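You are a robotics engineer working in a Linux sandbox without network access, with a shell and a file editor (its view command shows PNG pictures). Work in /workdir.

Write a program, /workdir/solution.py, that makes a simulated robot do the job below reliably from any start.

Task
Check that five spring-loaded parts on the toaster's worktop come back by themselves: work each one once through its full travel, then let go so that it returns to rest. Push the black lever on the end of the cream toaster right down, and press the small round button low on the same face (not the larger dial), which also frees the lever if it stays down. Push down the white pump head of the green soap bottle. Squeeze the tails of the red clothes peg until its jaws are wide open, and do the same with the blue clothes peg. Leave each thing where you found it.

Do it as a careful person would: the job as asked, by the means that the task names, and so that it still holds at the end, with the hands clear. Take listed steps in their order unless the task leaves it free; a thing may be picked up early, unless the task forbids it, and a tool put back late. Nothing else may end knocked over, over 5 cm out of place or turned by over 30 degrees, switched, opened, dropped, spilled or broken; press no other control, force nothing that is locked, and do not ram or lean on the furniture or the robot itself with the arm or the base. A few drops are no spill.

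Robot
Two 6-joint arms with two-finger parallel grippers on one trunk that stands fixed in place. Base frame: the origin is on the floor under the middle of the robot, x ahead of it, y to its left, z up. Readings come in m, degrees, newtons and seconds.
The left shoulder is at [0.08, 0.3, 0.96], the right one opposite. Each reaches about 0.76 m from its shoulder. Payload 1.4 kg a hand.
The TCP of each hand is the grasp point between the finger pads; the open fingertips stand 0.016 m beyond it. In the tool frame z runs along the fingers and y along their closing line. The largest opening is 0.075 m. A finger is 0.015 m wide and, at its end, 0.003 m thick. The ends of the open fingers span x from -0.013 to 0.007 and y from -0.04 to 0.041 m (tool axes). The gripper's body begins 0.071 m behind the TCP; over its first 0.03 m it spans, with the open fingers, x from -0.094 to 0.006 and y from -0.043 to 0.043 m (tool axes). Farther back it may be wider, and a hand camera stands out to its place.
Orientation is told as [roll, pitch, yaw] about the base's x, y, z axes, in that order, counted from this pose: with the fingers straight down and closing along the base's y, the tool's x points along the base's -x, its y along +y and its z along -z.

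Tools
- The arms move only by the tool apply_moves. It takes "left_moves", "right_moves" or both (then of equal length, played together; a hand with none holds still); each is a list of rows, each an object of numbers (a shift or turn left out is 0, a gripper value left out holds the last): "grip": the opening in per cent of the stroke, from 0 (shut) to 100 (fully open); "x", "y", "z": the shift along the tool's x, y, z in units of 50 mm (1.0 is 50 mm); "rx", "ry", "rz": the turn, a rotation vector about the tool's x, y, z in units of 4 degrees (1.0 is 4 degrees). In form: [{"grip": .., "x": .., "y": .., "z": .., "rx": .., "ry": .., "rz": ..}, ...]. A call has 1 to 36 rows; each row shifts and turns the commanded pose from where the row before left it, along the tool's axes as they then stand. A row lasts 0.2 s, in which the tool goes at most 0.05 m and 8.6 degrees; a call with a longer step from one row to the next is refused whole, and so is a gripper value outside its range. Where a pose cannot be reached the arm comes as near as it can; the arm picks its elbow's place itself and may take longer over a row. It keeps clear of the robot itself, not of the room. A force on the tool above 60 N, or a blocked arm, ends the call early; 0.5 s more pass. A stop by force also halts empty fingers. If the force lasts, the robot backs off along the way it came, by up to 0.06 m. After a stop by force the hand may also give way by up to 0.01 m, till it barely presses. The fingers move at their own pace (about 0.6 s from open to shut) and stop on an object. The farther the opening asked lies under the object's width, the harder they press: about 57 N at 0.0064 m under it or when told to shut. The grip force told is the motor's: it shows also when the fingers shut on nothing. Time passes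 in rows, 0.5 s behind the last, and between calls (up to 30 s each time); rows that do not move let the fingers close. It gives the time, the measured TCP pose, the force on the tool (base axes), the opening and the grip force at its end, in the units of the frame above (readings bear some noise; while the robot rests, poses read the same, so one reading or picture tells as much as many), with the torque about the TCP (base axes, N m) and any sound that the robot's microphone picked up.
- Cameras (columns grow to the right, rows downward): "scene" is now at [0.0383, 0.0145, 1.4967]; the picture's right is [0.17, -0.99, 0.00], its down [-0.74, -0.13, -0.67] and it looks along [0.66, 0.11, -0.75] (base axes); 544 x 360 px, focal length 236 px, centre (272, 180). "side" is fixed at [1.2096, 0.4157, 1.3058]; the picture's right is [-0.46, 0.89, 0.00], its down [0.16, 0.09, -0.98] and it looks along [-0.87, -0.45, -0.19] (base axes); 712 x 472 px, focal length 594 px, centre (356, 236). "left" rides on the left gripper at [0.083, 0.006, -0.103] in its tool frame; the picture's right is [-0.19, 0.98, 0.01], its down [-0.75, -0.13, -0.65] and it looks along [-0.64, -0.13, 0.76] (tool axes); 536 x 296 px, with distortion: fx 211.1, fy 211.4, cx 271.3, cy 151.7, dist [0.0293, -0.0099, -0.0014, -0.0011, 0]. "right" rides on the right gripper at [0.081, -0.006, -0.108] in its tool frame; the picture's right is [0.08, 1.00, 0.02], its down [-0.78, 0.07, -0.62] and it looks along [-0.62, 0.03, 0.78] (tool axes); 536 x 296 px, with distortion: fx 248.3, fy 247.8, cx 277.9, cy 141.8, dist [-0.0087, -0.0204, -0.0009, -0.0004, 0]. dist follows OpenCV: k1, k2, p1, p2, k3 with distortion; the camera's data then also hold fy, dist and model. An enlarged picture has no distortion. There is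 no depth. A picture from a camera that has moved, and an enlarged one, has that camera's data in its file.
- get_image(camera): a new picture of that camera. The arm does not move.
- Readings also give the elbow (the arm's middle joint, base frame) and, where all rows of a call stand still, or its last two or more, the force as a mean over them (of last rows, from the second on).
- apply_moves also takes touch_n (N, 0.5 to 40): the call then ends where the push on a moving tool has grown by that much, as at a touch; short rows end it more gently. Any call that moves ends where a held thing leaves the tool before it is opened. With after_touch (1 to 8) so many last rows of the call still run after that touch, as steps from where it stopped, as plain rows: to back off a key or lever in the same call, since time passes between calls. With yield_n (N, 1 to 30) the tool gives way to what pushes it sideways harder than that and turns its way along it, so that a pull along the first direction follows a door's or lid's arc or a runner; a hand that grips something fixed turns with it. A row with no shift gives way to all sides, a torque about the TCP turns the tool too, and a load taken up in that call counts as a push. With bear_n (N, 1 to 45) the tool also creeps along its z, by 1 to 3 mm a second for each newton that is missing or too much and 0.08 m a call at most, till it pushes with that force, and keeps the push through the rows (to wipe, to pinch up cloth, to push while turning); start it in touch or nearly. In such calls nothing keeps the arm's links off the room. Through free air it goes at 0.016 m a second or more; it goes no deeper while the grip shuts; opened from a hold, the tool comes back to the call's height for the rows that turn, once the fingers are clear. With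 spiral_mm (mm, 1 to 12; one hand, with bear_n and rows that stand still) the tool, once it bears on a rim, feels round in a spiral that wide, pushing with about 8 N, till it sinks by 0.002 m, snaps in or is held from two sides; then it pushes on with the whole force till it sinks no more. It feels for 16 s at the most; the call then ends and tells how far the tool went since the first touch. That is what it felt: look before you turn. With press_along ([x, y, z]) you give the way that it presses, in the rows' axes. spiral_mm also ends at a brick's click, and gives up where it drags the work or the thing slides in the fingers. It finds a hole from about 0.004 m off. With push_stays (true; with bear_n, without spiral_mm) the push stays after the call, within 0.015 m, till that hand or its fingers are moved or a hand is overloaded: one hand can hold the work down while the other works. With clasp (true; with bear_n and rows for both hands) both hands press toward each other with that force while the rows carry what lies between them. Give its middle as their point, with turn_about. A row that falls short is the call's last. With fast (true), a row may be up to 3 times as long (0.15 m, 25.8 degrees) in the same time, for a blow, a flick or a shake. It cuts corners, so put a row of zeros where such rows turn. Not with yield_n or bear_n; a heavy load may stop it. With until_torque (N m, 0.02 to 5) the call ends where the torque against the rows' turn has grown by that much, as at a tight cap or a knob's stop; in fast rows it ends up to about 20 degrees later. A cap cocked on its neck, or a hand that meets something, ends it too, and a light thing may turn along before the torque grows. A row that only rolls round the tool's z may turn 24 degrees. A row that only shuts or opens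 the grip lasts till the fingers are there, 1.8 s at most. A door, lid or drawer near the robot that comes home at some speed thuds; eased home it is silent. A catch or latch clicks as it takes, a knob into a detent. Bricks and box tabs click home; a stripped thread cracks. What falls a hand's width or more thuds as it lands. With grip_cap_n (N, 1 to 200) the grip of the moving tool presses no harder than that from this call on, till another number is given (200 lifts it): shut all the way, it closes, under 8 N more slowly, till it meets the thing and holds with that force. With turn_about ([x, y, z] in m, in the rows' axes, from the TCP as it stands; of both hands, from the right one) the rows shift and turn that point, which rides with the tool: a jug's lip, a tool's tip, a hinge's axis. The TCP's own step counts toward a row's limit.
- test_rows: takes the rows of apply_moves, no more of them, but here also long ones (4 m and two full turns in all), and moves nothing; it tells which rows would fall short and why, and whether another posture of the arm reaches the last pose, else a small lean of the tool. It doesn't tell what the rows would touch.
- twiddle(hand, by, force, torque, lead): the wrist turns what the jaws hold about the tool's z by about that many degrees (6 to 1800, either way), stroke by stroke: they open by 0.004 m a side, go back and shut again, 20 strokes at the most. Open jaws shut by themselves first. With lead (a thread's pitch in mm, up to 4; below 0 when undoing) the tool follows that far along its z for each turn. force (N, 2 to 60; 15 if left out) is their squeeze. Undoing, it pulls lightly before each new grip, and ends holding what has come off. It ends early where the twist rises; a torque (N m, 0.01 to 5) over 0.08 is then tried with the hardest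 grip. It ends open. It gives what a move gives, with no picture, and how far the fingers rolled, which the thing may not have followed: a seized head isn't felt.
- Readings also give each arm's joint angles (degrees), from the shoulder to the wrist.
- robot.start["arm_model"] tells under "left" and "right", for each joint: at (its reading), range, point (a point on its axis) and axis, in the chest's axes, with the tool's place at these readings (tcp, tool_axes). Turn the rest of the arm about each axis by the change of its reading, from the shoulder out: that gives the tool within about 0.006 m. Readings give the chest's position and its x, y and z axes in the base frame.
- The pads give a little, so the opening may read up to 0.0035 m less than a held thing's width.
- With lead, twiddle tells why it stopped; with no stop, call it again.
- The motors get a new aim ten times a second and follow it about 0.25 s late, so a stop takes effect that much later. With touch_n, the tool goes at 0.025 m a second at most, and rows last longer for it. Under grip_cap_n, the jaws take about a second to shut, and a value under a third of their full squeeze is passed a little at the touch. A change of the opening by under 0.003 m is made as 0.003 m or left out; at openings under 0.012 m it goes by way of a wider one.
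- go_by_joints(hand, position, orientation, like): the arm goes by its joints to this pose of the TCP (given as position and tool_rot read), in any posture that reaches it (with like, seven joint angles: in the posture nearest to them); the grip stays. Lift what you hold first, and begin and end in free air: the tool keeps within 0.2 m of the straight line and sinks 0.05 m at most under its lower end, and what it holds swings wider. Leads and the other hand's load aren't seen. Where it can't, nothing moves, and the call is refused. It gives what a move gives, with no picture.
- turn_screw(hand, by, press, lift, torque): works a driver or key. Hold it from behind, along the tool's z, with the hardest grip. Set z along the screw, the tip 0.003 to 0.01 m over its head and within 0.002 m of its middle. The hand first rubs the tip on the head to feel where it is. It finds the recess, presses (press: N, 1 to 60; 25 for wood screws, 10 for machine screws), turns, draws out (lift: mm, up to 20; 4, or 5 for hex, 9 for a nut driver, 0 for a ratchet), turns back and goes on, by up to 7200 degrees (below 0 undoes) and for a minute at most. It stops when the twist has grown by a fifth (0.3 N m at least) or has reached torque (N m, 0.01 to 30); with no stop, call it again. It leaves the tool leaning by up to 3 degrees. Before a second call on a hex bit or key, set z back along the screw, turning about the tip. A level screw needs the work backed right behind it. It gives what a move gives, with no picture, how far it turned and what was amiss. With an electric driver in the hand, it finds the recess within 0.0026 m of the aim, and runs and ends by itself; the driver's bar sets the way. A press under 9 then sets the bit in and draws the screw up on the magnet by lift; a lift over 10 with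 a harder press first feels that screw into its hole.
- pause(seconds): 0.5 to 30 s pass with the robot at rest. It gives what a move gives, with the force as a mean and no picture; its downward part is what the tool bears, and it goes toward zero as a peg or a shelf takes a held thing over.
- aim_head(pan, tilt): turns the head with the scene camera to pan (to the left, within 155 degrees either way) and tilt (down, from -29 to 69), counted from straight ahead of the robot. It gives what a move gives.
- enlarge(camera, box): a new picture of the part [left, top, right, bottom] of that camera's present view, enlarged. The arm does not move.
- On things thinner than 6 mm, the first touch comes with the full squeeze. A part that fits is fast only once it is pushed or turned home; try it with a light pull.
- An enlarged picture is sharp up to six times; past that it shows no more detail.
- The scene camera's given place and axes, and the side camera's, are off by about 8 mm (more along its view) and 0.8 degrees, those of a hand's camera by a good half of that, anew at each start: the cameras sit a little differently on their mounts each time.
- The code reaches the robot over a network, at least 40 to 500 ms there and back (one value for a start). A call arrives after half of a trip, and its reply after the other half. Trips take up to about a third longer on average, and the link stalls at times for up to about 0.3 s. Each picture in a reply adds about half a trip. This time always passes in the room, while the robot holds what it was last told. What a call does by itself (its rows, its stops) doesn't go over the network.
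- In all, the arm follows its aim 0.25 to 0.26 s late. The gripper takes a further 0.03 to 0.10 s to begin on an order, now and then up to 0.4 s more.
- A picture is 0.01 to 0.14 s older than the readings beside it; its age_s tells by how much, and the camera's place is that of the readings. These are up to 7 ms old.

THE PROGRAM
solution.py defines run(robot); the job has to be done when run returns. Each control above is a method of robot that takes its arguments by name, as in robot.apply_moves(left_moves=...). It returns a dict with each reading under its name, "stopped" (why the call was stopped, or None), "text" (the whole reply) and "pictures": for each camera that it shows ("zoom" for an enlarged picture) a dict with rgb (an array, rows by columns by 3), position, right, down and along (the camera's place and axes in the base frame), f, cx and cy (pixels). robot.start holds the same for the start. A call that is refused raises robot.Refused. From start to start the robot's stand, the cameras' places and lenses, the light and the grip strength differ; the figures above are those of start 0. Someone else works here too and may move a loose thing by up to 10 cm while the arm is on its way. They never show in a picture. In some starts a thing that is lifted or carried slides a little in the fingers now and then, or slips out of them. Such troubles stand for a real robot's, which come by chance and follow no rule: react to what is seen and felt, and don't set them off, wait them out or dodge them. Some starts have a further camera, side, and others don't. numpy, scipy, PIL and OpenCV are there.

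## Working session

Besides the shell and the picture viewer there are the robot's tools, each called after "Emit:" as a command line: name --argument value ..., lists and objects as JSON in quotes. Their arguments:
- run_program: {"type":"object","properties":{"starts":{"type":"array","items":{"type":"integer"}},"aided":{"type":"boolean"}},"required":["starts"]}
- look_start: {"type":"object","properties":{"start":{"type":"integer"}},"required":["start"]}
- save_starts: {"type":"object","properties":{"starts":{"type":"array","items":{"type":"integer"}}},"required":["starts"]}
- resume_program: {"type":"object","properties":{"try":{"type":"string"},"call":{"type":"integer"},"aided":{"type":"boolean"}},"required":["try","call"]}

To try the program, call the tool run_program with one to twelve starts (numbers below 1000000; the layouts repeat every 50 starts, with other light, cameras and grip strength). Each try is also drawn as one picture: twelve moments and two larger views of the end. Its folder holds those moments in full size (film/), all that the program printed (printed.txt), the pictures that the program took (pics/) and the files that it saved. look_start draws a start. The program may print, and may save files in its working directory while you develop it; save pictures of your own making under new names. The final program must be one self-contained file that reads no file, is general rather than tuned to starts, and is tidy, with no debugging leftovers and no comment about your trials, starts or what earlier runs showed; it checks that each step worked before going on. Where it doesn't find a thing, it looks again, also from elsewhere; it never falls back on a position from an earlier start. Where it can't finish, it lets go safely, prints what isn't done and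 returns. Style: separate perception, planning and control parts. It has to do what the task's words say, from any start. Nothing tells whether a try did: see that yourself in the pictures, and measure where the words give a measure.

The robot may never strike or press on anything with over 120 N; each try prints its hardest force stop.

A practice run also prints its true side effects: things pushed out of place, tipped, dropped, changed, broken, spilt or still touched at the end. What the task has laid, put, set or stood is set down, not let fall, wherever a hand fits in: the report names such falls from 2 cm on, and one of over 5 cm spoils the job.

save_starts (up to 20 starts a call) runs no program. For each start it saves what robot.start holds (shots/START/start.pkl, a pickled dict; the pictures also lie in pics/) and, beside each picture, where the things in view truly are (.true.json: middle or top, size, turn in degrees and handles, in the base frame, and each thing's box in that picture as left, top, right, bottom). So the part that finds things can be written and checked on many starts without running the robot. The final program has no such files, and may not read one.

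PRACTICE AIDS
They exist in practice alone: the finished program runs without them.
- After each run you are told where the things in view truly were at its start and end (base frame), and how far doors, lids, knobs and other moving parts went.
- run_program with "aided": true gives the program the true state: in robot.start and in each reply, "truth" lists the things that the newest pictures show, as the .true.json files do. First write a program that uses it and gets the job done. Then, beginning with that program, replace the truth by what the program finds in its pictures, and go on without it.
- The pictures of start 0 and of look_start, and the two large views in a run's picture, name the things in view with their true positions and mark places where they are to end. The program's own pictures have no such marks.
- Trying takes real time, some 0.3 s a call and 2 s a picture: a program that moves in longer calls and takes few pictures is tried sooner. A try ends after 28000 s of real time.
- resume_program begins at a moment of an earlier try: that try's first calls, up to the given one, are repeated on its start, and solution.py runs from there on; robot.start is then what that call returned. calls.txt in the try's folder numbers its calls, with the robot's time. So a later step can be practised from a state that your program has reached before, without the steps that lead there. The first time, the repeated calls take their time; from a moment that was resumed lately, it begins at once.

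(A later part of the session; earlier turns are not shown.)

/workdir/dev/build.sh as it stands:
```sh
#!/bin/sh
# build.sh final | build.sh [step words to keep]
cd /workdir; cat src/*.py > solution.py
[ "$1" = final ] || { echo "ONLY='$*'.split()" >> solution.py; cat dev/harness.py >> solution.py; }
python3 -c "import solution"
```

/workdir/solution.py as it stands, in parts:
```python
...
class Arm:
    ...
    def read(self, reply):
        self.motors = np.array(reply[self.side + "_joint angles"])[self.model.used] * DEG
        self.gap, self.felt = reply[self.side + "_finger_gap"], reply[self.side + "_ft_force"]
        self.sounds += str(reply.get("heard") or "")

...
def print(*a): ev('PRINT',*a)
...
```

Emit:
run_program --starts '[52,4,56]' --aided true

```text
start 52: the program ran to its end; ended at 224 s after 144 calls; force stops 0; side effects: none; picture: runs/049_start52/film.png
truly, at the start (base frame, m): toaster lever middle [0.614, -0.236, 1.031], slid to -0.0 (shut 0.0, open 0.076); washing-up liquid pump head middle [0.591, 0.068, 1.068], slid to -0.0 (shut 0.0, open 0.016); seventh clothes peg jaw middle [0.473, 0.029, 0.91], turned to -0.0 degrees (shut 0.0, open 16.0); ninth clothes peg jaw middle [0.392, -0.103, 0.91], turned to -0.0 degrees (shut 0.0, open 16.0); clothes peg middle [0.402, -0.102, 0.91], turned 12.0 degrees; toaster browning dial middle [0.52, -0.172, 0.942], turned to 100.0 degrees (shut 0.0, open 250.0); clothes peg middle [0.483, 0.031, 0.91], turned 17.0 degrees; washing-up liquid pump middle [0.609, 0.073, 0.972], turned -73.0 degrees; toaster middle [0.634, -0.26, 0.999], turned -140.0 degrees
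truly, at the end (base frame, m): toaster lever middle [0.614, -0.236, 1.031], slid to -0.0 (shut 0.0, open 0.076); toaster cancel button middle [0.568, -0.136, 0.942], slid to -0.0 (shut 0.0, open 0.002); washing-up liquid pump head middle [0.591, 0.068, 1.069], slid to -0.0 (shut 0.0, open 0.016); seventh clothes peg jaw middle [0.469, 0.03, 0.91], turned to -0.0 degrees (shut 0.0, open 16.0); ninth clothes peg jaw middle [0.394, -0.103, 0.91], turned to -0.0 degrees (shut 0.0, open 16.0); toaster browning dial middle [0.52, -0.172, 0.942], turned to 100.0 degrees (shut 0.0, open 250.0); clothes peg middle [0.403, -0.102, 0.91], turned 12.0 degrees; toaster middle [0.634, -0.26, 0.999], turned -140.0 degrees; hood isolator switch middle [0.641, -0.487, 1.2], turned to 0.0 degrees (shut 0.0, open 50.0); fridge isolator switch middle [0.672, -0.461, 1.2], turned to 0.0 degrees (shut 0.0, open 50.0); clothes peg middle [0.478, 0.032, 0.91], turned 19.0 degrees; washing-up liquid pump middle [0.609, 0.073, 0.972], turned -73.0 degrees; oven isolator switch middle [0.703, -0.435, 1.2], turned to 0.0 degrees (shut 0.0, open 50.0); dishwasher isolator switch middle [0.733, -0.409, 1.2], turned to 0.0 degrees (shut 0.0, open 50.0)
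truly, parts that move: toaster lever slides from 0 (shut) to 76 (open) mm: -0 at the start, -0 to -0 on the way, -0 at the end; washing-up liquid pump head slides from 0 (shut) to 16 (open) mm: -0 at the start, -0 to 16 on the way, -0 at the end; seventh clothes peg jaw turns from 0 (shut) to 16 (open) degrees: -0 at the start, -0 to 16 on the way, -0 at the end; ninth clothes peg jaw turns from 0 (shut) to 16 (open) degrees: -0 at the start, -0 to 16 on the way, -0 at the end; toaster browning dial turns from 0 (shut) to 250 (open) degrees: 100 at the start, 100 to 100 on the way, 100 at the end; hood isolator switch turns from 0 (shut) to 50 (open) degrees: 0 at the start, 0 to 0 on the way, 0 at the end; fridge isolator switch turns from 0 (shut) to 50 (open) degrees: 0 at the start, 0 to 0 on the way, 0 at the end; oven isolator switch turns from 0 (shut) to 50 (open) degrees: 0 at the start, 0 to 0 on the way, 0 at the end

start 4: the program ran to its end; ended at 220 s after 145 calls; force stops 0; side effects: none; picture: runs/049_start4/film.png
truly, at the start (base frame, m): toaster lever middle [0.597, -0.205, 1.044], slid to -0.0 (shut 0.0, open 0.076); washing-up liquid pump head middle [0.587, 0.09, 1.082], slid to -0.0 (shut 0.0, open 0.016); seventh clothes peg jaw middle [0.435, 0.014, 0.923], turned to -0.0 degrees (shut 0.0, open 16.0); ninth clothes peg jaw middle [0.335, -0.107, 0.923], turned to -0.0 degrees (shut 0.0, open 16.0); clothes peg middle [0.341, -0.1, 0.923], turned 58.0 degrees; toaster browning dial middle [0.5, -0.147, 0.956], turned to 100.0 degrees (shut 0.0, open 250.0); washing-up liquid pump middle [0.585, 0.107, 0.985], turned 6.0 degrees; clothes peg middle [0.444, 0.017, 0.923], turned 26.0 degrees; toaster middle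 [0.619, -0.228, 1.013], turned -136.0 degrees; saucepan middle [0.721, 0.293, 0.967], turned -154.0 degrees; saucepan lid middle [0.797, 0.329, 1.033], turned -154.0 degrees; baking cupboard right door middle [0.372, 0.06, 0.517], turned to 0.0 degrees (shut 0.0, open 100.0)
truly, at the end (base frame, m): toaster lever middle [0.597, -0.205, 1.044], slid to -0.0 (shut 0.0, open 0.076); toaster cancel button middle [0.546, -0.108, 0.956], slid to -0.0 (shut 0.0, open 0.002); washing-up liquid pump head middle [0.587, 0.089, 1.082], slid to -0.0 (shut 0.0, open 0.016); seventh clothes peg jaw middle [0.437, 0.015, 0.923], turned to -0.0 degrees (shut 0.0, open 16.0); ninth clothes peg jaw middle [0.337, -0.104, 0.923], turned to -0.0 degrees (shut 0.0, open 16.0); toaster browning dial middle [0.5, -0.147, 0.956], turned to 100.0 degrees (shut 0.0, open 250.0); clothes peg middle [0.343, -0.097, 0.923], turned 58.0 degrees; toaster middle [0.619, -0.228, 1.013], turned -136.0 degrees; washing-up liquid pump middle [0.585, 0.107, 0.985], turned 6.0 degrees; clothes peg middle [0.446, 0.018, 0.923], turned 25.0 degrees; saucepan middle [0.721, 0.293, 0.967], turned -154.0 degrees
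truly, parts that move: toaster lever slides from 0 (shut) to 76 (open) mm: -0 at the start, -0 to -0 on the way, -0 at the end; washing-up liquid pump head slides from 0 (shut) to 16 (open) mm: -0 at the start, -0 to 16 on the way, -0 at the end; seventh clothes peg jaw turns from 0 (shut) to 16 (open) degrees: -0 at the start, -0 to 16 on the way, -0 at the end; ninth clothes peg jaw turns from 0 (shut) to 16 (open) degrees: -0 at the start, -0 to 16 on the way, -0 at the end; toaster browning dial turns from 0 (shut) to 250 (open) degrees: 100 at the start, 100 to 100 on the way, 100 at the end; baking cupboard right door turns from 0 (shut) to 100 (open) degrees: 0 at the start, 0 to 0 on the way, 0 at the end; toaster cancel button slides from 0 (shut) to 2 (open) mm: -0 at the start, -0 to -0 on the way, -0 at the end; kettle switch turns from 0 (shut) to 14 (open) degrees: 0 at the start, 0 to 0 on the way, 0 at the end

start 56: the program ran to its end; ended at 306 s after 153 calls; force stops 0; side effects: none; picture: runs/049_start56/film.png
truly, at the start (base frame, m): toaster lever middle [0.655, -0.258, 1.039], slid to -0.0 (shut 0.0, open 0.076); washing-up liquid pump head middle [0.671, 0.069, 1.077], slid to -0.0 (shut 0.0, open 0.016); seventh clothes peg jaw middle [0.508, -0.01, 0.918], turned to -0.0 degrees (shut 0.0, open 16.0); ninth clothes peg jaw middle [0.419, -0.115, 0.918], turned to -0.0 degrees (shut 0.0, open 16.0); clothes peg middle [0.428, -0.116, 0.918], turned -3.0 degrees; toaster browning dial middle [0.563, -0.192, 0.951], turned to 100.0 degrees (shut 0.0, open 250.0); clothes peg middle [0.509, -0.001, 0.918], turned 91.0 degrees; washing-up liquid pump middle [0.688, 0.063, 0.981], turned -109.0 degrees; toaster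 middle [0.675, -0.282, 1.008], turned -141.0 degrees
truly, at the end (base frame, m): toaster lever middle [0.655, -0.258, 1.039], slid to -0.0 (shut 0.0, open 0.076); toaster cancel button middle [0.611, -0.157, 0.951], slid to -0.0 (shut 0.0, open 0.002); washing-up liquid pump head middle [0.671, 0.069, 1.077], slid to -0.0 (shut 0.0, open 0.016); seventh clothes peg jaw middle [0.509, -0.003, 0.918], turned to -0.0 degrees (shut 0.0, open 16.0); ninth clothes peg jaw middle [0.424, -0.114, 0.918], turned to -0.0 degrees (shut 0.0, open 16.0); clothes peg middle [0.433, -0.115, 0.918], turned -1.0 degrees; toaster browning dial middle [0.563, -0.192, 0.951], turned to 100.0 degrees (shut 0.0, open 250.0); toaster middle [0.675, -0.282, 1.008], turned -141.0 degrees; hood isolator switch middle [0.679, -0.508, 1.209], turned to 0.0 degrees (shut 0.0, open 50.0); clothes peg middle [0.51, 0.006, 0.918], turned 93.0 degrees; fridge isolator switch middle [0.71, -0.483, 1.209], turned to 0.0 degrees (shut 0.0, open 50.0); oven isolator switch middle [0.741, -0.458, 1.209], turned to 0.0 degrees (shut 0.0, open 50.0); washing-up liquid pump middle [0.688, 0.064, 0.981], turned -108.0 degrees
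truly, parts that move: toaster lever slides from 0 (shut) to 76 (open) mm: -0 at the start, -0 to -0 on the way, -0 at the end; washing-up liquid pump head slides from 0 (shut) to 16 (open) mm: -0 at the start, -0 to 16 on the way, -0 at the end; seventh clothes peg jaw turns from 0 (shut) to 16 (open) degrees: -0 at the start, -0 to 16 on the way, -0 at the end; ninth clothes peg jaw turns from 0 (shut) to 16 (open) degrees: -0 at the start, -0 to 16 on the way, -0 at the end; toaster browning dial turns from 0 (shut) to 250 (open) degrees: 100 at the start, 100 to 100 on the way, 100 at the end; hood isolator switch turns from 0 (shut) to 50 (open) degrees: 0 at the start, 0 to 0 on the way, 0 at the end; fridge isolator switch turns from 0 (shut) to 50 (open) degrees: 0 at the start, 0 to 0 on the way, 0 at the end; oven isolator switch turns from 0 (shut) to 50 (open) degrees: 0 at the start, 0 to 0 on the way, 0 at the end
```

```bash
cd /workdir && for s in 52 4 56; do echo == $s; grep -E "PRINT|END|STOP [^tc]" runs/049_start$s/events.txt | tr -d "',()" | cut -c1-150; done; cp -r src src_v9; sh dev/build.sh final; awk 'length>100{c++} END{print c" long lines"}' solution.py; awk 'length>104' solution.py; python3 -m pyflakes solution.py 2>&1 | head; grep -n "#" solution.py | cut -c1-170
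```

```text
== 52
 15 PRINT FAKE soap bottle -0.093 0.007 -14
 18 PRINT soap pump: the soap bottle is not where it was seen
 66 PRINT FAKE red peg 0.084 0.01 20
 69 PRINT red peg: the red peg is not where it was seen
107 PRINT FAKE blue peg -0.003 0.079 25
110 PRINT blue peg: the blue peg is not where it was seen
144 PRINT All five parts came back.
144 END t 220.8 cpu 44 moved [toas 0 0 soap 0 0 red  4 2 blue 2 0]
== 4
 15 PRINT FAKE soap bottle 0.046 -0.025 -11
 18 PRINT soap pump: the soap bottle is not where it was seen
 66 PRINT FAKE red peg 0.067 -0.026 -19
 69 PRINT red peg: the red peg is not where it was seen
107 PRINT FAKE blue peg -0.043 0.021 18
110 PRINT blue peg: the blue peg is not where it was seen
145 PRINT All five parts came back.
145 END t 216.9 cpu 46 moved [toas 0 0 soap 0 0 red  1 -1 blue 3 0]
== 56
 15 PRINT FAKE soap bottle -0.015 0.053 22
 18 PRINT soap pump: the soap bottle is not where it was seen
 69 PRINT FAKE red peg 0.001 0.058 22
 72 PRINT red peg: the red peg is not where it was seen
111 PRINT FAKE blue peg -0.014 -0.033 -19
114 PRINT blue peg: the blue peg is not where it was seen
153 PRINT All five parts came back.
153 END t 300.3 cpu 43 moved [toas 0 0 soap 1 1 red  7 2 blue 4 2]
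14 long lines
python3.13: No module named pyflakes
19:# ------------------------------------------------------------------------------ geometry
82:# -------------------------------------------------------------------------------- shapes
167:    MOST_STROKES = 2    # each one gives a dose of soap
203:        self.overlap = 0.0105   # how much of the tails the fingers are to cover
204:        self.as_found = None    # its state before it was first touched
220:# The gripper in its tool frame; y of a finger counts from its pad.
233:# Balls (x, y, z, radius) that cover a finger, its end first, and the rest of the gripper.
249:# ---------------------------------------------------------------------------- perception
419:        bleed = 0.0     # pixels by which blur spreads the tones past the outline
518:# ------------------------------------------------------------------------------ planning
638:    COOKWARE = grid((-0.08, 0.5), (0.04, 0.5), (0, 0.095))    # room left to pans, from the bottle
646:        self.busy_arm = None    # the balls of an arm that waits over a part for help
671:    spot: np.ndarray        # in the thing's frame
672:    direction: np.ndarray   # of the last move, in the thing's frame
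830:# ------------------------------------------------------------------------------- control
859:    USUAL_GIVE, MOST_GIVE = 0.0004, 0.001   # how far a newton bends the arm, unseen by its readings
1032:        if self.felt[2] < force - 8:    # the robot drops its aim if a part gives way between calls
1061:            self.grip(approach.contact.gap)     # at once: a peg would creep out of slow fingers
1080:        self.most_surprise = 3.7    # in spreads; a thing seen farther off is taken to have been moved
1185:            self.most_surprise += 0.5   # or else the cameras sit worse than usual
1188:# ------------------------------------------------------------------------------- the job
1198:        self.arms_out = self.arms[::-1]     # away from rest, in the order in which they set out
1269:        for share in (1, 0.7, 0.7, 0.5, 0.5):    # play in the joints can make a full step overshoot
1350:        arm.grip(peg.TAIL_WIDTH + 0.009, rows=2)    # a tilted hand has to sink as it shuts
```

```bash
cd /workdir; sh dev/build.sh final && python3 - <<'E'
import ast,re,collections
s=open('solution.py').read(); t=ast.parse(s)
words=collections.Counter(re.findall(r'[A-Za-z_]\w*',re.sub(r'""".*?"""|#[^\n]*','',s,flags=re.S)))
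defs=set()
for n in ast.walk(t):
    if isinstance(n,(ast.FunctionDef,ast.ClassDef)): defs.add(n.name)
    if isinstance(n,ast.Name) and isinstance(n.ctx,ast.Store): defs.add(n.id)
    if isinstance(n,ast.Attribute) and isinstance(n.ctx,ast.Store): defs.add(n.attr)
print('once:',[d for d in defs if words[d]<2])
loads={n.attr for n in ast.walk(t) if isinstance(n,ast.Attribute) and isinstance(n.ctx,ast.Load)}
print('attr never read:',{n.attr for n in ast.walk(t) if isinstance(n,ast.Attribute) and isinstance(n.ctx,ast.Store)}-loads)
for f in ast.walk(t):
    if isinstance(f,ast.FunctionDef):
        st={n.id for n in ast.walk(f) if isinstance(n,ast.Name) and isinstance(n.ctx,ast.Store)}|{a.arg for a in f.args.args}
        ld={n.id for n in ast.walk(f) if isinstance(n,ast.Name) and isinstance(n.ctx,ast.Load)}
        u=st-ld-{'_','self'}
        if u: print(f.name,u)
E
grep -n -i -E "truth|open\(|pickle" solution.py
```

```text
once: ['run']
attr never read: set()
layers {'travel'}
```

Emit:
run_program --starts '[50,54,55,57,59,60,61,62]'

```text
start 50: the program ran to its end; ended at 338 s after 214 calls; force stops 0; side effects: none; picture: runs/050_start50/film.png
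truly, at the start (base frame, m): toaster lever middle [0.712, -0.245, 1.036], slid to -0.0 (shut 0.0, open 0.076); toaster cancel button middle [0.664, -0.146, 0.948], slid to -0.0 (shut 0.0, open 0.002); washing-up liquid pump head middle [0.675, 0.133, 1.074], slid to -0.0 (shut 0.0, open 0.016); seventh clothes peg jaw middle [0.558, -0.022, 0.915], turned to -0.0 degrees (shut 0.0, open 16.0); ninth clothes peg jaw middle [0.536, -0.093, 0.915], turned to -0.0 degrees (shut 0.0, open 16.0); toaster browning dial middle [0.617, -0.184, 0.948], turned to 100.0 degrees (shut 0.0, open 250.0); clothes peg middle [0.544, -0.088, 0.915], turned 39.0 degrees; clothes peg middle [0.567, -0.02, 0.915], turned 20.0 degrees; washing-up liquid pump middle [0.68, 0.15, 0.978], turned -18.0 degrees; toaster middle [0.732, -0.269, 1.005], turned -138.0 degrees
truly, at the end (base frame, m): toaster lever middle [0.712, -0.245, 1.036], slid to -0.0 (shut 0.0, open 0.076); toaster cancel button middle [0.664, -0.146, 0.948], slid to -0.0 (shut 0.0, open 0.002); washing-up liquid pump head middle [0.675, 0.133, 1.074], slid to -0.0 (shut 0.0, open 0.016); seventh clothes peg jaw middle [0.551, -0.026, 0.915], turned to -0.0 degrees (shut 0.0, open 16.0); ninth clothes peg jaw middle [0.535, -0.094, 0.915], turned to -0.0 degrees (shut 0.0, open 16.0); toaster browning dial middle [0.617, -0.184, 0.948], turned to 100.0 degrees (shut 0.0, open 250.0); clothes peg middle [0.542, -0.089, 0.915], turned 39.0 degrees; washing-up liquid pump middle [0.68, 0.15, 0.978], turned -18.0 degrees; toaster middle [0.732, -0.269, 1.005], turned -138.0 degrees; clothes peg middle [0.559, -0.023, 0.915], turned 20.0 degrees; hood isolator switch middle [0.746, -0.495, 1.206], turned to 0.0 degrees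 (shut 0.0, open 50.0)
truly, parts that move: toaster lever slides from 0 (shut) to 76 (open) mm: -0 at the start, -0 to 76 on the way, -0 at the end; toaster cancel button slides from 0 (shut) to 2 (open) mm: -0 at the start, -0 to 2 on the way, -0 at the end; washing-up liquid pump head slides from 0 (shut) to 16 (open) mm: -0 at the start, -0 to 16 on the way, -0 at the end; seventh clothes peg jaw turns from 0 (shut) to 16 (open) degrees: -0 at the start, -0 to 16 on the way, -0 at the end; ninth clothes peg jaw turns from 0 (shut) to 16 (open) degrees: -0 at the start, -0 to 16 on the way, -0 at the end; toaster browning dial turns from 0 (shut) to 250 (open) degrees: 100 at the start, 100 to 100 on the way, 100 at the end; hood isolator switch turns from 0 (shut) to 50 (open) degrees: 0 at the start, 0 to 0 on the way, 0 at the end; dishwasher isolator switch turns from 0 (shut) to 50 (open) degrees: 0 at the start, 0 to 0 on the way, 0 at the end
toaster button: the fingers slipped on the toaster
second hand: the soap bottle is not where it was seen
All five parts came back.

start 54: the program ran to its end; ended at 335 s after 195 calls; force stops 1, the hardest at 62 N; side effects: spilled 3 ml or g; picture: runs/050_start54/film.png
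truly, at the start (base frame, m): toaster lever middle [0.597, -0.205, 1.044], slid to -0.0 (shut 0.0, open 0.076); washing-up liquid pump head middle [0.587, 0.09, 1.082], slid to -0.0 (shut 0.0, open 0.016); seventh clothes peg jaw middle [0.435, 0.014, 0.923], turned to -0.0 degrees (shut 0.0, open 16.0); ninth clothes peg jaw middle [0.335, -0.107, 0.923], turned to -0.0 degrees (shut 0.0, open 16.0); clothes peg middle [0.341, -0.1, 0.923], turned 58.0 degrees; toaster browning dial middle [0.5, -0.147, 0.956], turned to 100.0 degrees (shut 0.0, open 250.0); washing-up liquid pump middle [0.585, 0.107, 0.985], turned 6.0 degrees; clothes peg middle [0.444, 0.017, 0.923], turned 26.0 degrees; toaster middle [0.619, -0.228, 1.013], turned -136.0 degrees; saucepan middle [0.721, 0.293, 0.967], turned -154.0 degrees; saucepan lid middle [0.797, 0.329, 1.033], turned -154.0 degrees; baking cupboard right door middle [0.372, 0.06, 0.517], turned to 0.0 degrees (shut 0.0, open 100.0)
truly, at the end (base frame, m): toaster lever middle [0.597, -0.205, 1.044], slid to -0.0 (shut 0.0, open 0.076); toaster cancel button middle [0.546, -0.108, 0.956], slid to -0.0 (shut 0.0, open 0.002); washing-up liquid pump head middle [0.587, 0.09, 1.082], slid to -0.0 (shut 0.0, open 0.016); seventh clothes peg jaw middle [0.436, 0.015, 0.923], turned to -0.0 degrees (shut 0.0, open 16.0); ninth clothes peg jaw middle [0.336, -0.104, 0.923], turned to -0.0 degrees (shut 0.0, open 16.0); toaster browning dial middle [0.5, -0.147, 0.956], turned to 100.0 degrees (shut 0.0, open 250.0); clothes peg middle [0.342, -0.097, 0.923], turned 58.0 degrees; toaster middle [0.619, -0.228, 1.013], turned -136.0 degrees; washing-up liquid pump middle [0.585, 0.108, 0.985], turned 8.0 degrees; clothes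 peg middle [0.445, 0.018, 0.923], turned 26.0 degrees; dishwasher isolator switch middle [0.728, -0.37, 1.214], turned to 0.0 degrees (shut 0.0, open 50.0); saucepan middle [0.721, 0.293, 0.967], turned -154.0 degrees
truly, parts that move: toaster lever slides from 0 (shut) to 76 (open) mm: -0 at the start, -0 to 75.6 on the way, -0 at the end; washing-up liquid pump head slides from 0 (shut) to 16 (open) mm: -0 at the start, -0 to 16 on the way, -0 at the end; seventh clothes peg jaw turns from 0 (shut) to 16 (open) degrees: -0 at the start, -0 to 16 on the way, -0 at the end; ninth clothes peg jaw turns from 0 (shut) to 16 (open) degrees: -0 at the start, -0 to 16 on the way, -0 at the end; toaster browning dial turns from 0 (shut) to 250 (open) degrees: 100 at the start, 100 to 100 on the way, 100 at the end; baking cupboard right door turns from 0 (shut) to 100 (open) degrees: 0 at the start, 0 to 0 on the way, 0 at the end; hood isolator switch turns from 0 (shut) to 50 (open) degrees: 0 at the start, 0 to 0 on the way, 0 at the end; fridge isolator switch turns from 0 (shut) to 50 (open) degrees: 0 at the start, 0 to 0 on the way, 0 at the end
toaster lever: a move ended early: stopped in row 6 (right hand): the force on the tool passed its limit at 62 N (the readings are from after the stop); the commanded pose is now the measured one
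All five parts came back.

start 55: the program ran to its end; ended at 256 s after 176 calls; force stops 0; side effects: none; picture: runs/050_start55/film.png
truly, at the start (base frame, m): toaster lever middle [0.703, -0.239, 1.045], slid to -0.0 (shut 0.0, open 0.076); toaster cancel button middle [0.661, -0.138, 0.956], slid to -0.0 (shut 0.0, open 0.002); washing-up liquid pump head middle [0.671, 0.048, 1.082], slid to -0.0 (shut 0.0, open 0.016); seventh clothes peg jaw middle [0.573, 0.001, 0.923], turned to -0.0 degrees (shut 0.0, open 16.0); ninth clothes peg jaw middle [0.513, -0.049, 0.923], turned to -0.0 degrees (shut 0.0, open 16.0); toaster browning dial middle [0.612, -0.172, 0.956], turned to 100.0 degrees (shut 0.0, open 250.0); clothes peg middle [0.521, -0.048, 0.923], turned 13.0 degrees; toaster middle [0.723, -0.264, 1.013], turned -141.0 degrees; clothes peg middle [0.581, 0.005, 0.923], turned 37.0 degrees; washing-up liquid pump middle [0.684, 0.06, 0.986], turned -48.0 degrees
truly, at the end (base frame, m): toaster lever middle [0.703, -0.239, 1.045], slid to -0.0 (shut 0.0, open 0.076); toaster cancel button middle [0.661, -0.138, 0.956], slid to -0.0 (shut 0.0, open 0.002); washing-up liquid pump head middle [0.671, 0.048, 1.082], slid to -0.0 (shut 0.0, open 0.016); seventh clothes peg jaw middle [0.57, -0.003, 0.923], turned to -0.0 degrees (shut 0.0, open 16.0); ninth clothes peg jaw middle [0.514, -0.037, 0.923], turned to -0.0 degrees (shut 0.0, open 16.0); toaster browning dial middle [0.612, -0.172, 0.956], turned to 100.0 degrees (shut 0.0, open 250.0); clothes peg middle [0.522, -0.036, 0.923], turned 13.0 degrees; toaster middle [0.723, -0.264, 1.013], turned -141.0 degrees; hood isolator switch middle [0.724, -0.49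, 1.214], turned to 0.0 degrees (shut 0.0, open 50.0); clothes peg middle [0.577, 0.002, 0.923], turned 41.0 degrees; washing-up liquid pump middle [0.684, 0.061, 0.986], turned -47.0 degrees; fridge isolator switch middle [0.756, -0.465, 1.214], turned to 0.0 degrees (shut 0.0, open 50.0)
truly, parts that move: toaster lever slides from 0 (shut) to 76 (open) mm: -0 at the start, -0 to 76 on the way, -0 at the end; toaster cancel button slides from 0 (shut) to 2 (open) mm: -0 at the start, -0 to 2 on the way, -0 at the end; washing-up liquid pump head slides from 0 (shut) to 16 (open) mm: -0 at the start, -0 to 16 on the way, -0 at the end; seventh clothes peg jaw turns from 0 (shut) to 16 (open) degrees: -0 at the start, -0 to 16 on the way, -0 at the end; ninth clothes peg jaw turns from 0 (shut) to 16 (open) degrees: -0 at the start, -0 to 16 on the way, -0 at the end; toaster browning dial turns from 0 (shut) to 250 (open) degrees: 100 at the start, 100 to 100 on the way, 100 at the end; hood isolator switch turns from 0 (shut) to 50 (open) degrees: 0 at the start, 0 to 0 on the way, 0 at the end; fridge isolator switch turns from 0 (shut) to 50 (open) degrees: 0 at the start, 0 to 0 on the way, 0 at the end
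All five parts came back.

start 57: the program ran to its end; ended at 313 s after 191 calls; force stops 0; side effects: spilled 3 ml or g; picture: runs/050_start57/film.png
truly, at the start (base frame, m): toaster lever middle [0.634, -0.26, 1.032], slid to -0.0 (shut 0.0, open 0.076); toaster cancel button middle [0.583, -0.163, 0.944], slid to -0.0 (shut 0.0, open 0.002); washing-up liquid pump head middle [0.607, 0.064, 1.07], slid to -0.0 (shut 0.0, open 0.016); seventh clothes peg jaw middle [0.515, 0.046, 0.911], turned to -0.0 degrees (shut 0.0, open 16.0); ninth clothes peg jaw middle [0.434, -0.177, 0.911], turned to -0.0 degrees (shut 0.0, open 16.0); clothes peg middle [0.436, -0.168, 0.911], turned 83.0 degrees; toaster browning dial middle [0.537, -0.201, 0.944], turned to 100.0 degrees (shut 0.0, open 250.0); clothes peg middle [0.522, 0.053, 0.911], turned 52.0 degrees; washing-up liquid pump middle [0.625, 0.068, 0.973], turned -77.0 degrees; toaster middle [0.655, -0.283, 1.001], turned -136.0 degrees; saucepan middle [0.698, 0.252, 0.954], turned 174.0 degrees; saucepan lid middle [0.781, 0.244, 1.021], turned 174.0 degrees
truly, at the end (base frame, m): toaster lever middle [0.634, -0.26, 1.032], slid to -0.0 (shut 0.0, open 0.076); toaster cancel button middle [0.583, -0.163, 0.944], slid to -0.0 (shut 0.0, open 0.002); washing-up liquid pump head middle [0.607, 0.064, 1.07], slid to -0.0 (shut 0.0, open 0.016); seventh clothes peg jaw middle [0.517, 0.051, 0.911], turned to -0.0 degrees (shut 0.0, open 16.0); ninth clothes peg jaw middle [0.433, -0.18, 0.911], turned to -0.0 degrees (shut 0.0, open 16.0); clothes peg middle [0.435, -0.171, 0.911], turned 82.0 degrees; toaster browning dial middle [0.537, -0.201, 0.944], turned to 100.0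 degrees (shut 0.0, open 250.0); toaster middle [0.655, -0.283, 1.001], turned -136.0 degrees; clothes peg middle [0.524, 0.058, 0.911], turned 50.0 degrees; hood isolator switch middle [0.676, -0.508, 1.202], turned to 0.0 degrees (shut 0.0, open 50.0); fridge isolator switch middle [0.705, -0.481, 1.202], turned to 0.0 degrees (shut 0.0, open 50.0); washing-up liquid pump middle [0.625, 0.068, 0.973], turned -77.0 degrees; oven isolator switch middle [0.734, -0.453, 1.202], turned to 0.0 degrees (shut 0.0, open 50.0); saucepan middle [0.698, 0.252, 0.954], turned 174.0 degrees; dishwasher isolator switch middle [0.763, -0.426, 1.202], turned to 0.0 degrees (shut 0.0, open 50.0)
truly, parts that move: toaster lever slides from 0 (shut) to 76 (open) mm: -0 at the start, -0 to 76 on the way, -0 at the end; toaster cancel button slides from 0 (shut) to 2 (open) mm: -0 at the start, -0 to 2 on the way, -0 at the end; washing-up liquid pump head slides from 0 (shut) to 16 (open) mm: -0 at the start, -0 to 16 on the way, -0 at the end; seventh clothes peg jaw turns from 0 (shut) to 16 (open) degrees: -0 at the start, -0 to 16 on the way, -0 at the end; ninth clothes peg jaw turns from 0 (shut) to 16 (open) degrees: -0 at the start, -0 to 16 on the way, -0 at the end; toaster browning dial turns from 0 (shut) to 250 (open) degrees: 100 at the start, 100 to 100 on the way, 100 at the end; hood isolator switch turns from 0 (shut) to 50 (open) degrees: 0 at the start, 0 to 0 on the way, 0 at the end; fridge isolator switch turns from 0 (shut) to 50 (open) degrees: 0 at the start, 0 to 0 on the way, 0 at the end
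All five parts came back.

start 59: the program ran to its end; ended at 238 s after 157 calls; force stops 0; side effects: none; picture: runs/050_start59/film.png
truly, at the start (base frame, m): toaster lever middle [0.68, -0.156, 1.035], slid to -0.0 (shut 0.0, open 0.076); toaster cancel button middle [0.618, -0.065, 0.947], slid to -0.0 (shut 0.0, open 0.002); washing-up liquid pump head middle [0.568, 0.156, 1.073], slid to -0.0 (shut 0.0, open 0.016); seventh clothes peg jaw middle [0.482, 0.106, 0.914], turned to -0.0 degrees (shut 0.0, open 16.0); ninth clothes peg jaw middle [0.424, -0.092, 0.914], turned to -0.0 degrees (shut 0.0, open 16.0); clothes peg middle [0.491, 0.106, 0.914], turned 8.0 degrees; clothes peg middle [0.426, -0.083, 0.914], turned 87.0 degrees; washing-up liquid pump middle [0.567, 0.174, 0.976], turned 3.0 degrees; toaster browning dial middle [0.577, -0.109, 0.947], turned to 100.0 degrees (shut 0.0, open 250.0); toaster middle [0.704, -0.176, 1.004], turned -130.0 degrees; saucepan middle [0.762, 0.372, 0.957], turned -124.0 degrees; baking cupboard right door middle [0.428, 0.084, 0.508], turned to 0.0 degrees (shut 0.0, open 100.0); saucepan lid middle [0.808, 0.441, 1.024], turned -124.0 degrees
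truly, at the end (base frame, m): toaster lever middle [0.68, -0.156, 1.035], slid to -0.0 (shut 0.0, open 0.076); toaster cancel button middle [0.618, -0.065, 0.947], slid to -0.0 (shut 0.0, open 0.002); washing-up liquid pump head middle [0.568, 0.156, 1.073], slid to -0.0 (shut 0.0, open 0.016); seventh clothes peg jaw middle [0.475, 0.105, 0.914], turned to -0.0 degrees (shut 0.0, open 16.0); ninth clothes peg jaw middle [0.423, -0.097, 0.914], turned to -0.0 degrees (shut 0.0, open 16.0); washing-up liquid pump middle [0.567, 0.174, 0.976], turned 3.0 degrees; clothes peg middle [0.425, -0.087, 0.914], turned 87.0 degrees; clothes peg middle [0.484, 0.106, 0.914], turned 12.0 degrees; toaster browning dial middle [0.577, -0.109, 0.947], turned to 100.0 degrees (shut 0.0, open 250.0); toaster middle [0.704, -0.176, 1.004], turned -130.0 degrees; hood isolator switch middle [0.75, -0.398, 1.205], turned to 0.0 degrees (shut 0.0, open 50.0); fridge isolator switch middle [0.775, -0.368, 1.205], turned to 0.0 degrees (shut 0.0, open 50.0)
truly, parts that move: toaster lever slides from 0 (shut) to 76 (open) mm: -0 at the start, -0 to 76 on the way, -0 at the end; toaster cancel button slides from 0 (shut) to 2 (open) mm: -0 at the start, -0 to 2 on the way, -0 at the end; washing-up liquid pump head slides from 0 (shut) to 16 (open) mm: -0 at the start, -0 to 16 on the way, -0 at the end; seventh clothes peg jaw turns from 0 (shut) to 16 (open) degrees: -0 at the start, -0 to 16 on the way, -0 at the end; ninth clothes peg jaw turns from 0 (shut) to 16 (open) degrees: -0 at the start, -0 to 16 on the way, -0 at the end; toaster browning dial turns from 0 (shut) to 250 (open) degrees: 100 at the start, 100 to 100 on the way, 100 at the end; baking cupboard right door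 turns from 0 (shut) to 100 (open) degrees: 0 at the start, 0 to 0 on the way, 0 at the end; hood isolator switch turns from 0 (shut) to 50 (open) degrees: 0 at the start, 0 to 0 on the way, 0 at the end
All five parts came back.

start 60: the program ran to its end; ended at 322 s after 188 calls; force stops 1, the hardest at 64 N; side effects: spilled 3 ml or g; picture: runs/050_start60/film.png
truly, at the start (base frame, m): toaster lever middle [0.646, -0.095, 1.043], slid to -0.0 (shut 0.0, open 0.076); washing-up liquid pump head middle [0.533, 0.195, 1.08], slid to -0.0 (shut 0.0, open 0.016); seventh clothes peg jaw middle [0.553, 0.135, 0.922], turned to -0.0 degrees (shut 0.0, open 16.0); ninth clothes peg jaw middle [0.405, 0.072, 0.922], turned to -0.0 degrees (shut 0.0, open 16.0); clothes peg middle [0.408, 0.081, 0.922], turned 78.0 degrees; washing-up liquid pump middle [0.546, 0.207, 0.984], turned -50.0 degrees; toaster browning dial middle [0.542, -0.051, 0.954], turned to 100.0 degrees (shut 0.0, open 250.0); clothes peg middle [0.553, 0.144, 0.922], turned 100.0 degrees; toaster middle [0.671, -0.114, 1.011], turned -128.0 degrees; baking cupboard right door middle [0.386, 0.136, 0.515], turned to 0.0 degrees (shut 0.0, open 100.0); saucepan middle [0.721, 0.363, 0.965], turned -83.0 degrees; saucepan lid middle [0.71, 0.445, 1.032], turned -83.0 degrees
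truly, at the end (base frame, m): toaster lever middle [0.646, -0.095, 1.043], slid to -0.0 (shut 0.0, open 0.076); toaster cancel button middle [0.581, -0.006, 0.954], slid to -0.0 (shut 0.0, open 0.002); washing-up liquid pump head middle [0.533, 0.195, 1.08], slid to -0.0 (shut 0.0, open 0.016); seventh clothes peg jaw middle [0.553, 0.143, 0.922], turned to -0.0 degrees (shut 0.0, open 16.0); ninth clothes peg jaw middle [0.405, 0.074, 0.922], turned to -0.0 degrees (shut 0.0, open 16.0); washing-up liquid pump middle [0.547, 0.207, 0.984], turned -50.0 degrees; clothes peg middle [0.408, 0.083, 0.922], turned 79.0 degrees; clothes peg middle [0.552, 0.152, 0.922], turned 102.0 degrees; toaster browning dial middle [0.542, -0.051, 0.954], turned to 100.0 degrees (shut 0.0, open 250.0); saucepan lid middle [0.71, 0.445, 1.032], turned -83.0 degrees; saucepan middle [0.721, 0.363, 0.965], turned -83.0 degrees; toaster middle [0.671, -0.114, 1.011], turned -128.0 degrees
truly, parts that move: toaster lever slides from 0 (shut) to 76 (open) mm: -0 at the start, -0 to 75.5 on the way, -0 at the end; washing-up liquid pump head slides from 0 (shut) to 16 (open) mm: -0 at the start, -0 to 16 on the way, -0 at the end; seventh clothes peg jaw turns from 0 (shut) to 16 (open) degrees: -0 at the start, -0 to 16 on the way, -0 at the end; ninth clothes peg jaw turns from 0 (shut) to 16 (open) degrees: -0 at the start, -0 to 16 on the way, -0 at the end; toaster browning dial turns from 0 (shut) to 250 (open) degrees: 100 at the start, 100 to 100 on the way, 100 at the end; baking cupboard right door turns from 0 (shut) to 100 (open) degrees: 0 at the start, 0 to 0 on the way, 0 at the end; hood isolator switch turns from 0 (shut) to 50 (open) degrees: 0 at the start, 0 to 0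 on the way, 0 at the end; fridge isolator switch turns from 0 (shut) to 50 (open) degrees: 0 at the start, 0 to 0 on the way, 0 at the end
toaster lever: a move ended early: stopped in row 5 (right hand): the force on the tool passed its limit at 64 N (the readings are from after the stop); the commanded pose is now the measured one
All five parts came back.

start 61: the program ran to its end; ended at 287 s after 189 calls; force stops 1, the hardest at 63 N; side effects: none; picture: runs/050_start61/film.png
truly, at the start (base frame, m): toaster lever middle [0.642, -0.172, 1.028], slid to -0.0 (shut 0.0, open 0.076); toaster cancel button middle [0.581, -0.081, 0.94], slid to -0.0 (shut 0.0, open 0.002); washing-up liquid pump head middle [0.498, 0.128, 1.066], slid to -0.0 (shut 0.0, open 0.016); seventh clothes peg jaw middle [0.468, 0.072, 0.907], turned to -0.0 degrees (shut 0.0, open 16.0); ninth clothes peg jaw middle [0.432, 0.017, 0.907], turned to -0.0 degrees (shut 0.0, open 16.0); washing-up liquid pump middle [0.502, 0.146, 0.97], turned -13.0 degrees; clothes peg middle [0.468, 0.08, 0.907], turned 98.0 degrees; toaster browning dial middle [0.539, -0.124, 0.94], turned to 100.0 degrees (shut 0.0, open 250.0); clothes peg middle [0.439, 0.022, 0.907], turned 42.0 degrees; toaster middle [0.665, -0.192, 0.997], turned -130.0 degrees; saucepan middle [0.715, 0.348, 0.951], turned -131.0 degrees; saucepan lid middle [0.77, 0.411, 1.017], turned -131.0 degrees; baking cupboard right door middle [0.391, 0.069, 0.501], turned to 0.0 degrees (shut 0.0, open 100.0)
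truly, at the end (base frame, m): toaster lever middle [0.642, -0.172, 1.028], slid to -0.0 (shut 0.0, open 0.076); toaster cancel button middle [0.581, -0.081, 0.94], slid to -0.0 (shut 0.0, open 0.002); washing-up liquid pump head middle [0.498, 0.128, 1.066], slid to -0.0 (shut 0.0, open 0.016); seventh clothes peg jaw middle [0.469, 0.072, 0.907], turned to -0.0 degrees (shut 0.0, open 16.0); ninth clothes peg jaw middle [0.434, 0.018, 0.907], turned to -0.0 degrees (shut 0.0, open 16.0); washing-up liquid pump middle [0.502, 0.146, 0.97], turned -13.0 degrees; toaster browning dial middle [0.539, -0.124, 0.94], turned to 100.0 degrees (shut 0.0, open 250.0); clothes peg middle [0.469, 0.081, 0.907], turned 96.0 degrees; toaster middle [0.666, -0.192, 0.997], turned -130.0 degrees; clothes peg middle [0.44, 0.023, 0.907], turned 43.0 degrees; saucepan middle [0.715, 0.348, 0.951], turned -131.0 degrees; saucepan lid middle [0.77, 0.411, 1.017], turned -131.0 degrees
truly, parts that move: toaster lever slides from 0 (shut) to 76 (open) mm: -0 at the start, -0 to 75.4 on the way, -0 at the end; toaster cancel button slides from 0 (shut) to 2 (open) mm: -0 at the start, -0 to 2 on the way, -0 at the end; washing-up liquid pump head slides from 0 (shut) to 16 (open) mm: -0 at the start, -0 to 16 on the way, -0 at the end; seventh clothes peg jaw turns from 0 (shut) to 16 (open) degrees: -0 at the start, -0 to 16 on the way, -0 at the end; ninth clothes peg jaw turns from 0 (shut) to 16 (open) degrees: -0 at the start, -0 to 16 on the way, -0 at the end; toaster browning dial turns from 0 (shut) to 250 (open) degrees: 100 at the start, 100 to 100 on the way, 100 at the end; baking cupboard right door turns from 0 (shut) to 100 (open) degrees: 0 at the start, 0 to 0 on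 the way, 0 at the end; hood isolator switch turns from 0 (shut) to 50 (open) degrees: 0 at the start, 0 to 0 on the way, 0 at the end
toaster lever: a move ended early: stopped in row 4 (right hand): the force on the tool passed its limit at 63 N (the readings are from after the stop); the commanded pose is now the measured one
All five parts came back.

start 62: the program ran to its end; ended at 293 s after 188 calls; force stops 0; side effects: none; picture: runs/050_start62/film.png
truly, at the start (base frame, m): toaster lever middle [0.658, -0.139, 1.045], slid to -0.0 (shut 0.0, open 0.076); toaster cancel button middle [0.599, -0.047, 0.957], slid to -0.0 (shut 0.0, open 0.002); washing-up liquid pump head middle [0.578, 0.164, 1.083], slid to -0.0 (shut 0.0, open 0.016); seventh clothes peg jaw middle [0.476, 0.11, 0.924], turned to -0.0 degrees (shut 0.0, open 16.0); ninth clothes peg jaw middle [0.426, -0.06, 0.924], turned to -0.0 degrees (shut 0.0, open 16.0); clothes peg middle [0.485, 0.112, 0.924], turned 18.0 degrees; washing-up liquid pump middle [0.592, 0.174, 0.986], turned -55.0 degrees; clothes peg middle [0.425, -0.051, 0.924], turned 106.0 degrees; toaster browning dial middle [0.556, -0.09, 0.957], turned to 100.0 degrees (shut 0.0, open 250.0); toaster middle [0.682, -0.16, 1.014], turned -131.0 degrees; saucepan middle [0.756, 0.319, 0.968], turned -106.0 degrees; saucepan lid middle [0.779, 0.399, 1.034], turned -106.0 degrees; baking cupboard right door middle [0.411, 0.106, 0.518], turned to 0.0 degrees (shut 0.0, open 100.0)
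truly, at the end (base frame, m): toaster lever middle [0.658, -0.139, 1.045], slid to -0.0 (shut 0.0, open 0.076); toaster cancel button middle [0.599, -0.047, 0.957], slid to -0.0 (shut 0.0, open 0.002); washing-up liquid pump head middle [0.578, 0.164, 1.083], slid to -0.0 (shut 0.0, open 0.016); seventh clothes peg jaw middle [0.477, 0.109, 0.924], turned to -0.0 degrees (shut 0.0, open 16.0); ninth clothes peg jaw middle [0.425, -0.061, 0.924], turned to -0.0 degrees (shut 0.0, open 16.0); clothes peg middle [0.485, 0.111, 0.924], turned 17.0 degrees; washing-up liquid pump middle [0.592, 0.174, 0.986], turned -54.0 degrees; clothes peg middle [0.424, -0.052, 0.924], turned 107.0 degrees; toaster browning dial middle [0.556, -0.09, 0.957], turned to 100.0 degrees (shut 0.0, open 250.0); toaster middle [0.682, -0.16, 1.014], turned -131.0 degrees; hood isolator switch middle [0.723, -0.383, 1.215], turned to 0.0 degrees (shut 0.0, open 50.0); fridge isolator switch middle [0.75, -0.352, 1.215], turned to 0.0 degrees (shut 0.0, open 50.0); saucepan lid middle [0.779, 0.399, 1.034], turned -106.0 degrees; saucepan middle [0.756, 0.319, 0.968], turned -106.0 degrees
truly, parts that move: toaster lever slides from 0 (shut) to 76 (open) mm: -0 at the start, -0 to 75.9 on the way, -0 at the end; toaster cancel button slides from 0 (shut) to 2 (open) mm: -0 at the start, -0 to 2 on the way, -0 at the end; washing-up liquid pump head slides from 0 (shut) to 16 (open) mm: -0 at the start, -0 to 16 on the way, -0 at the end; seventh clothes peg jaw turns from 0 (shut) to 16 (open) degrees: -0 at the start, -0 to 16 on the way, -0 at the end; ninth clothes peg jaw turns from 0 (shut) to 16 (open) degrees: -0 at the start, -0 to 16 on the way, -0 at the end; toaster browning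 dial turns from 0 (shut) to 250 (open) degrees: 100 at the start, 100 to 100 on the way, 100 at the end; baking cupboard right door turns from 0 (shut) to 100 (open) degrees: 0 at the start, 0 to 0 on the way, 0 at the end; hood isolator switch turns from 0 (shut) to 50 (open) degrees: 0 at the start, 0 to 0 on the way, 0 at the end
All five parts came back.
```

```bash
cd /workdir; sh dev/build.sh lever button pump; cat dev/pumplog.py | head -30
```

```text
import pickle,glob,sys,numpy as np
for n in sys.argv[1:]:
  for d in sorted(glob.glob(f'runs/{n}_*')):
    try: log=pickle.load(open(d+'/log.pkl','rb'))
    except Exception: continue
    q=[]
    for e in log:
        r=e[2] if len(e)>2 else e[-1]
        for t in r.get('truth',[]) if isinstance(r,dict) else []:
            if t['name']=='washing-up liquid pump head' and (not q or q[-1]!=t['now']): q.append(t['now'])
    q=np.array(q)*1e3
    if len(q) and q.max()>0: print(d[5:],'down %.1f'%np.maximum(np.diff(q),0).sum(),' '.join('%g'%round(x,1) for x in q)[:150])
```

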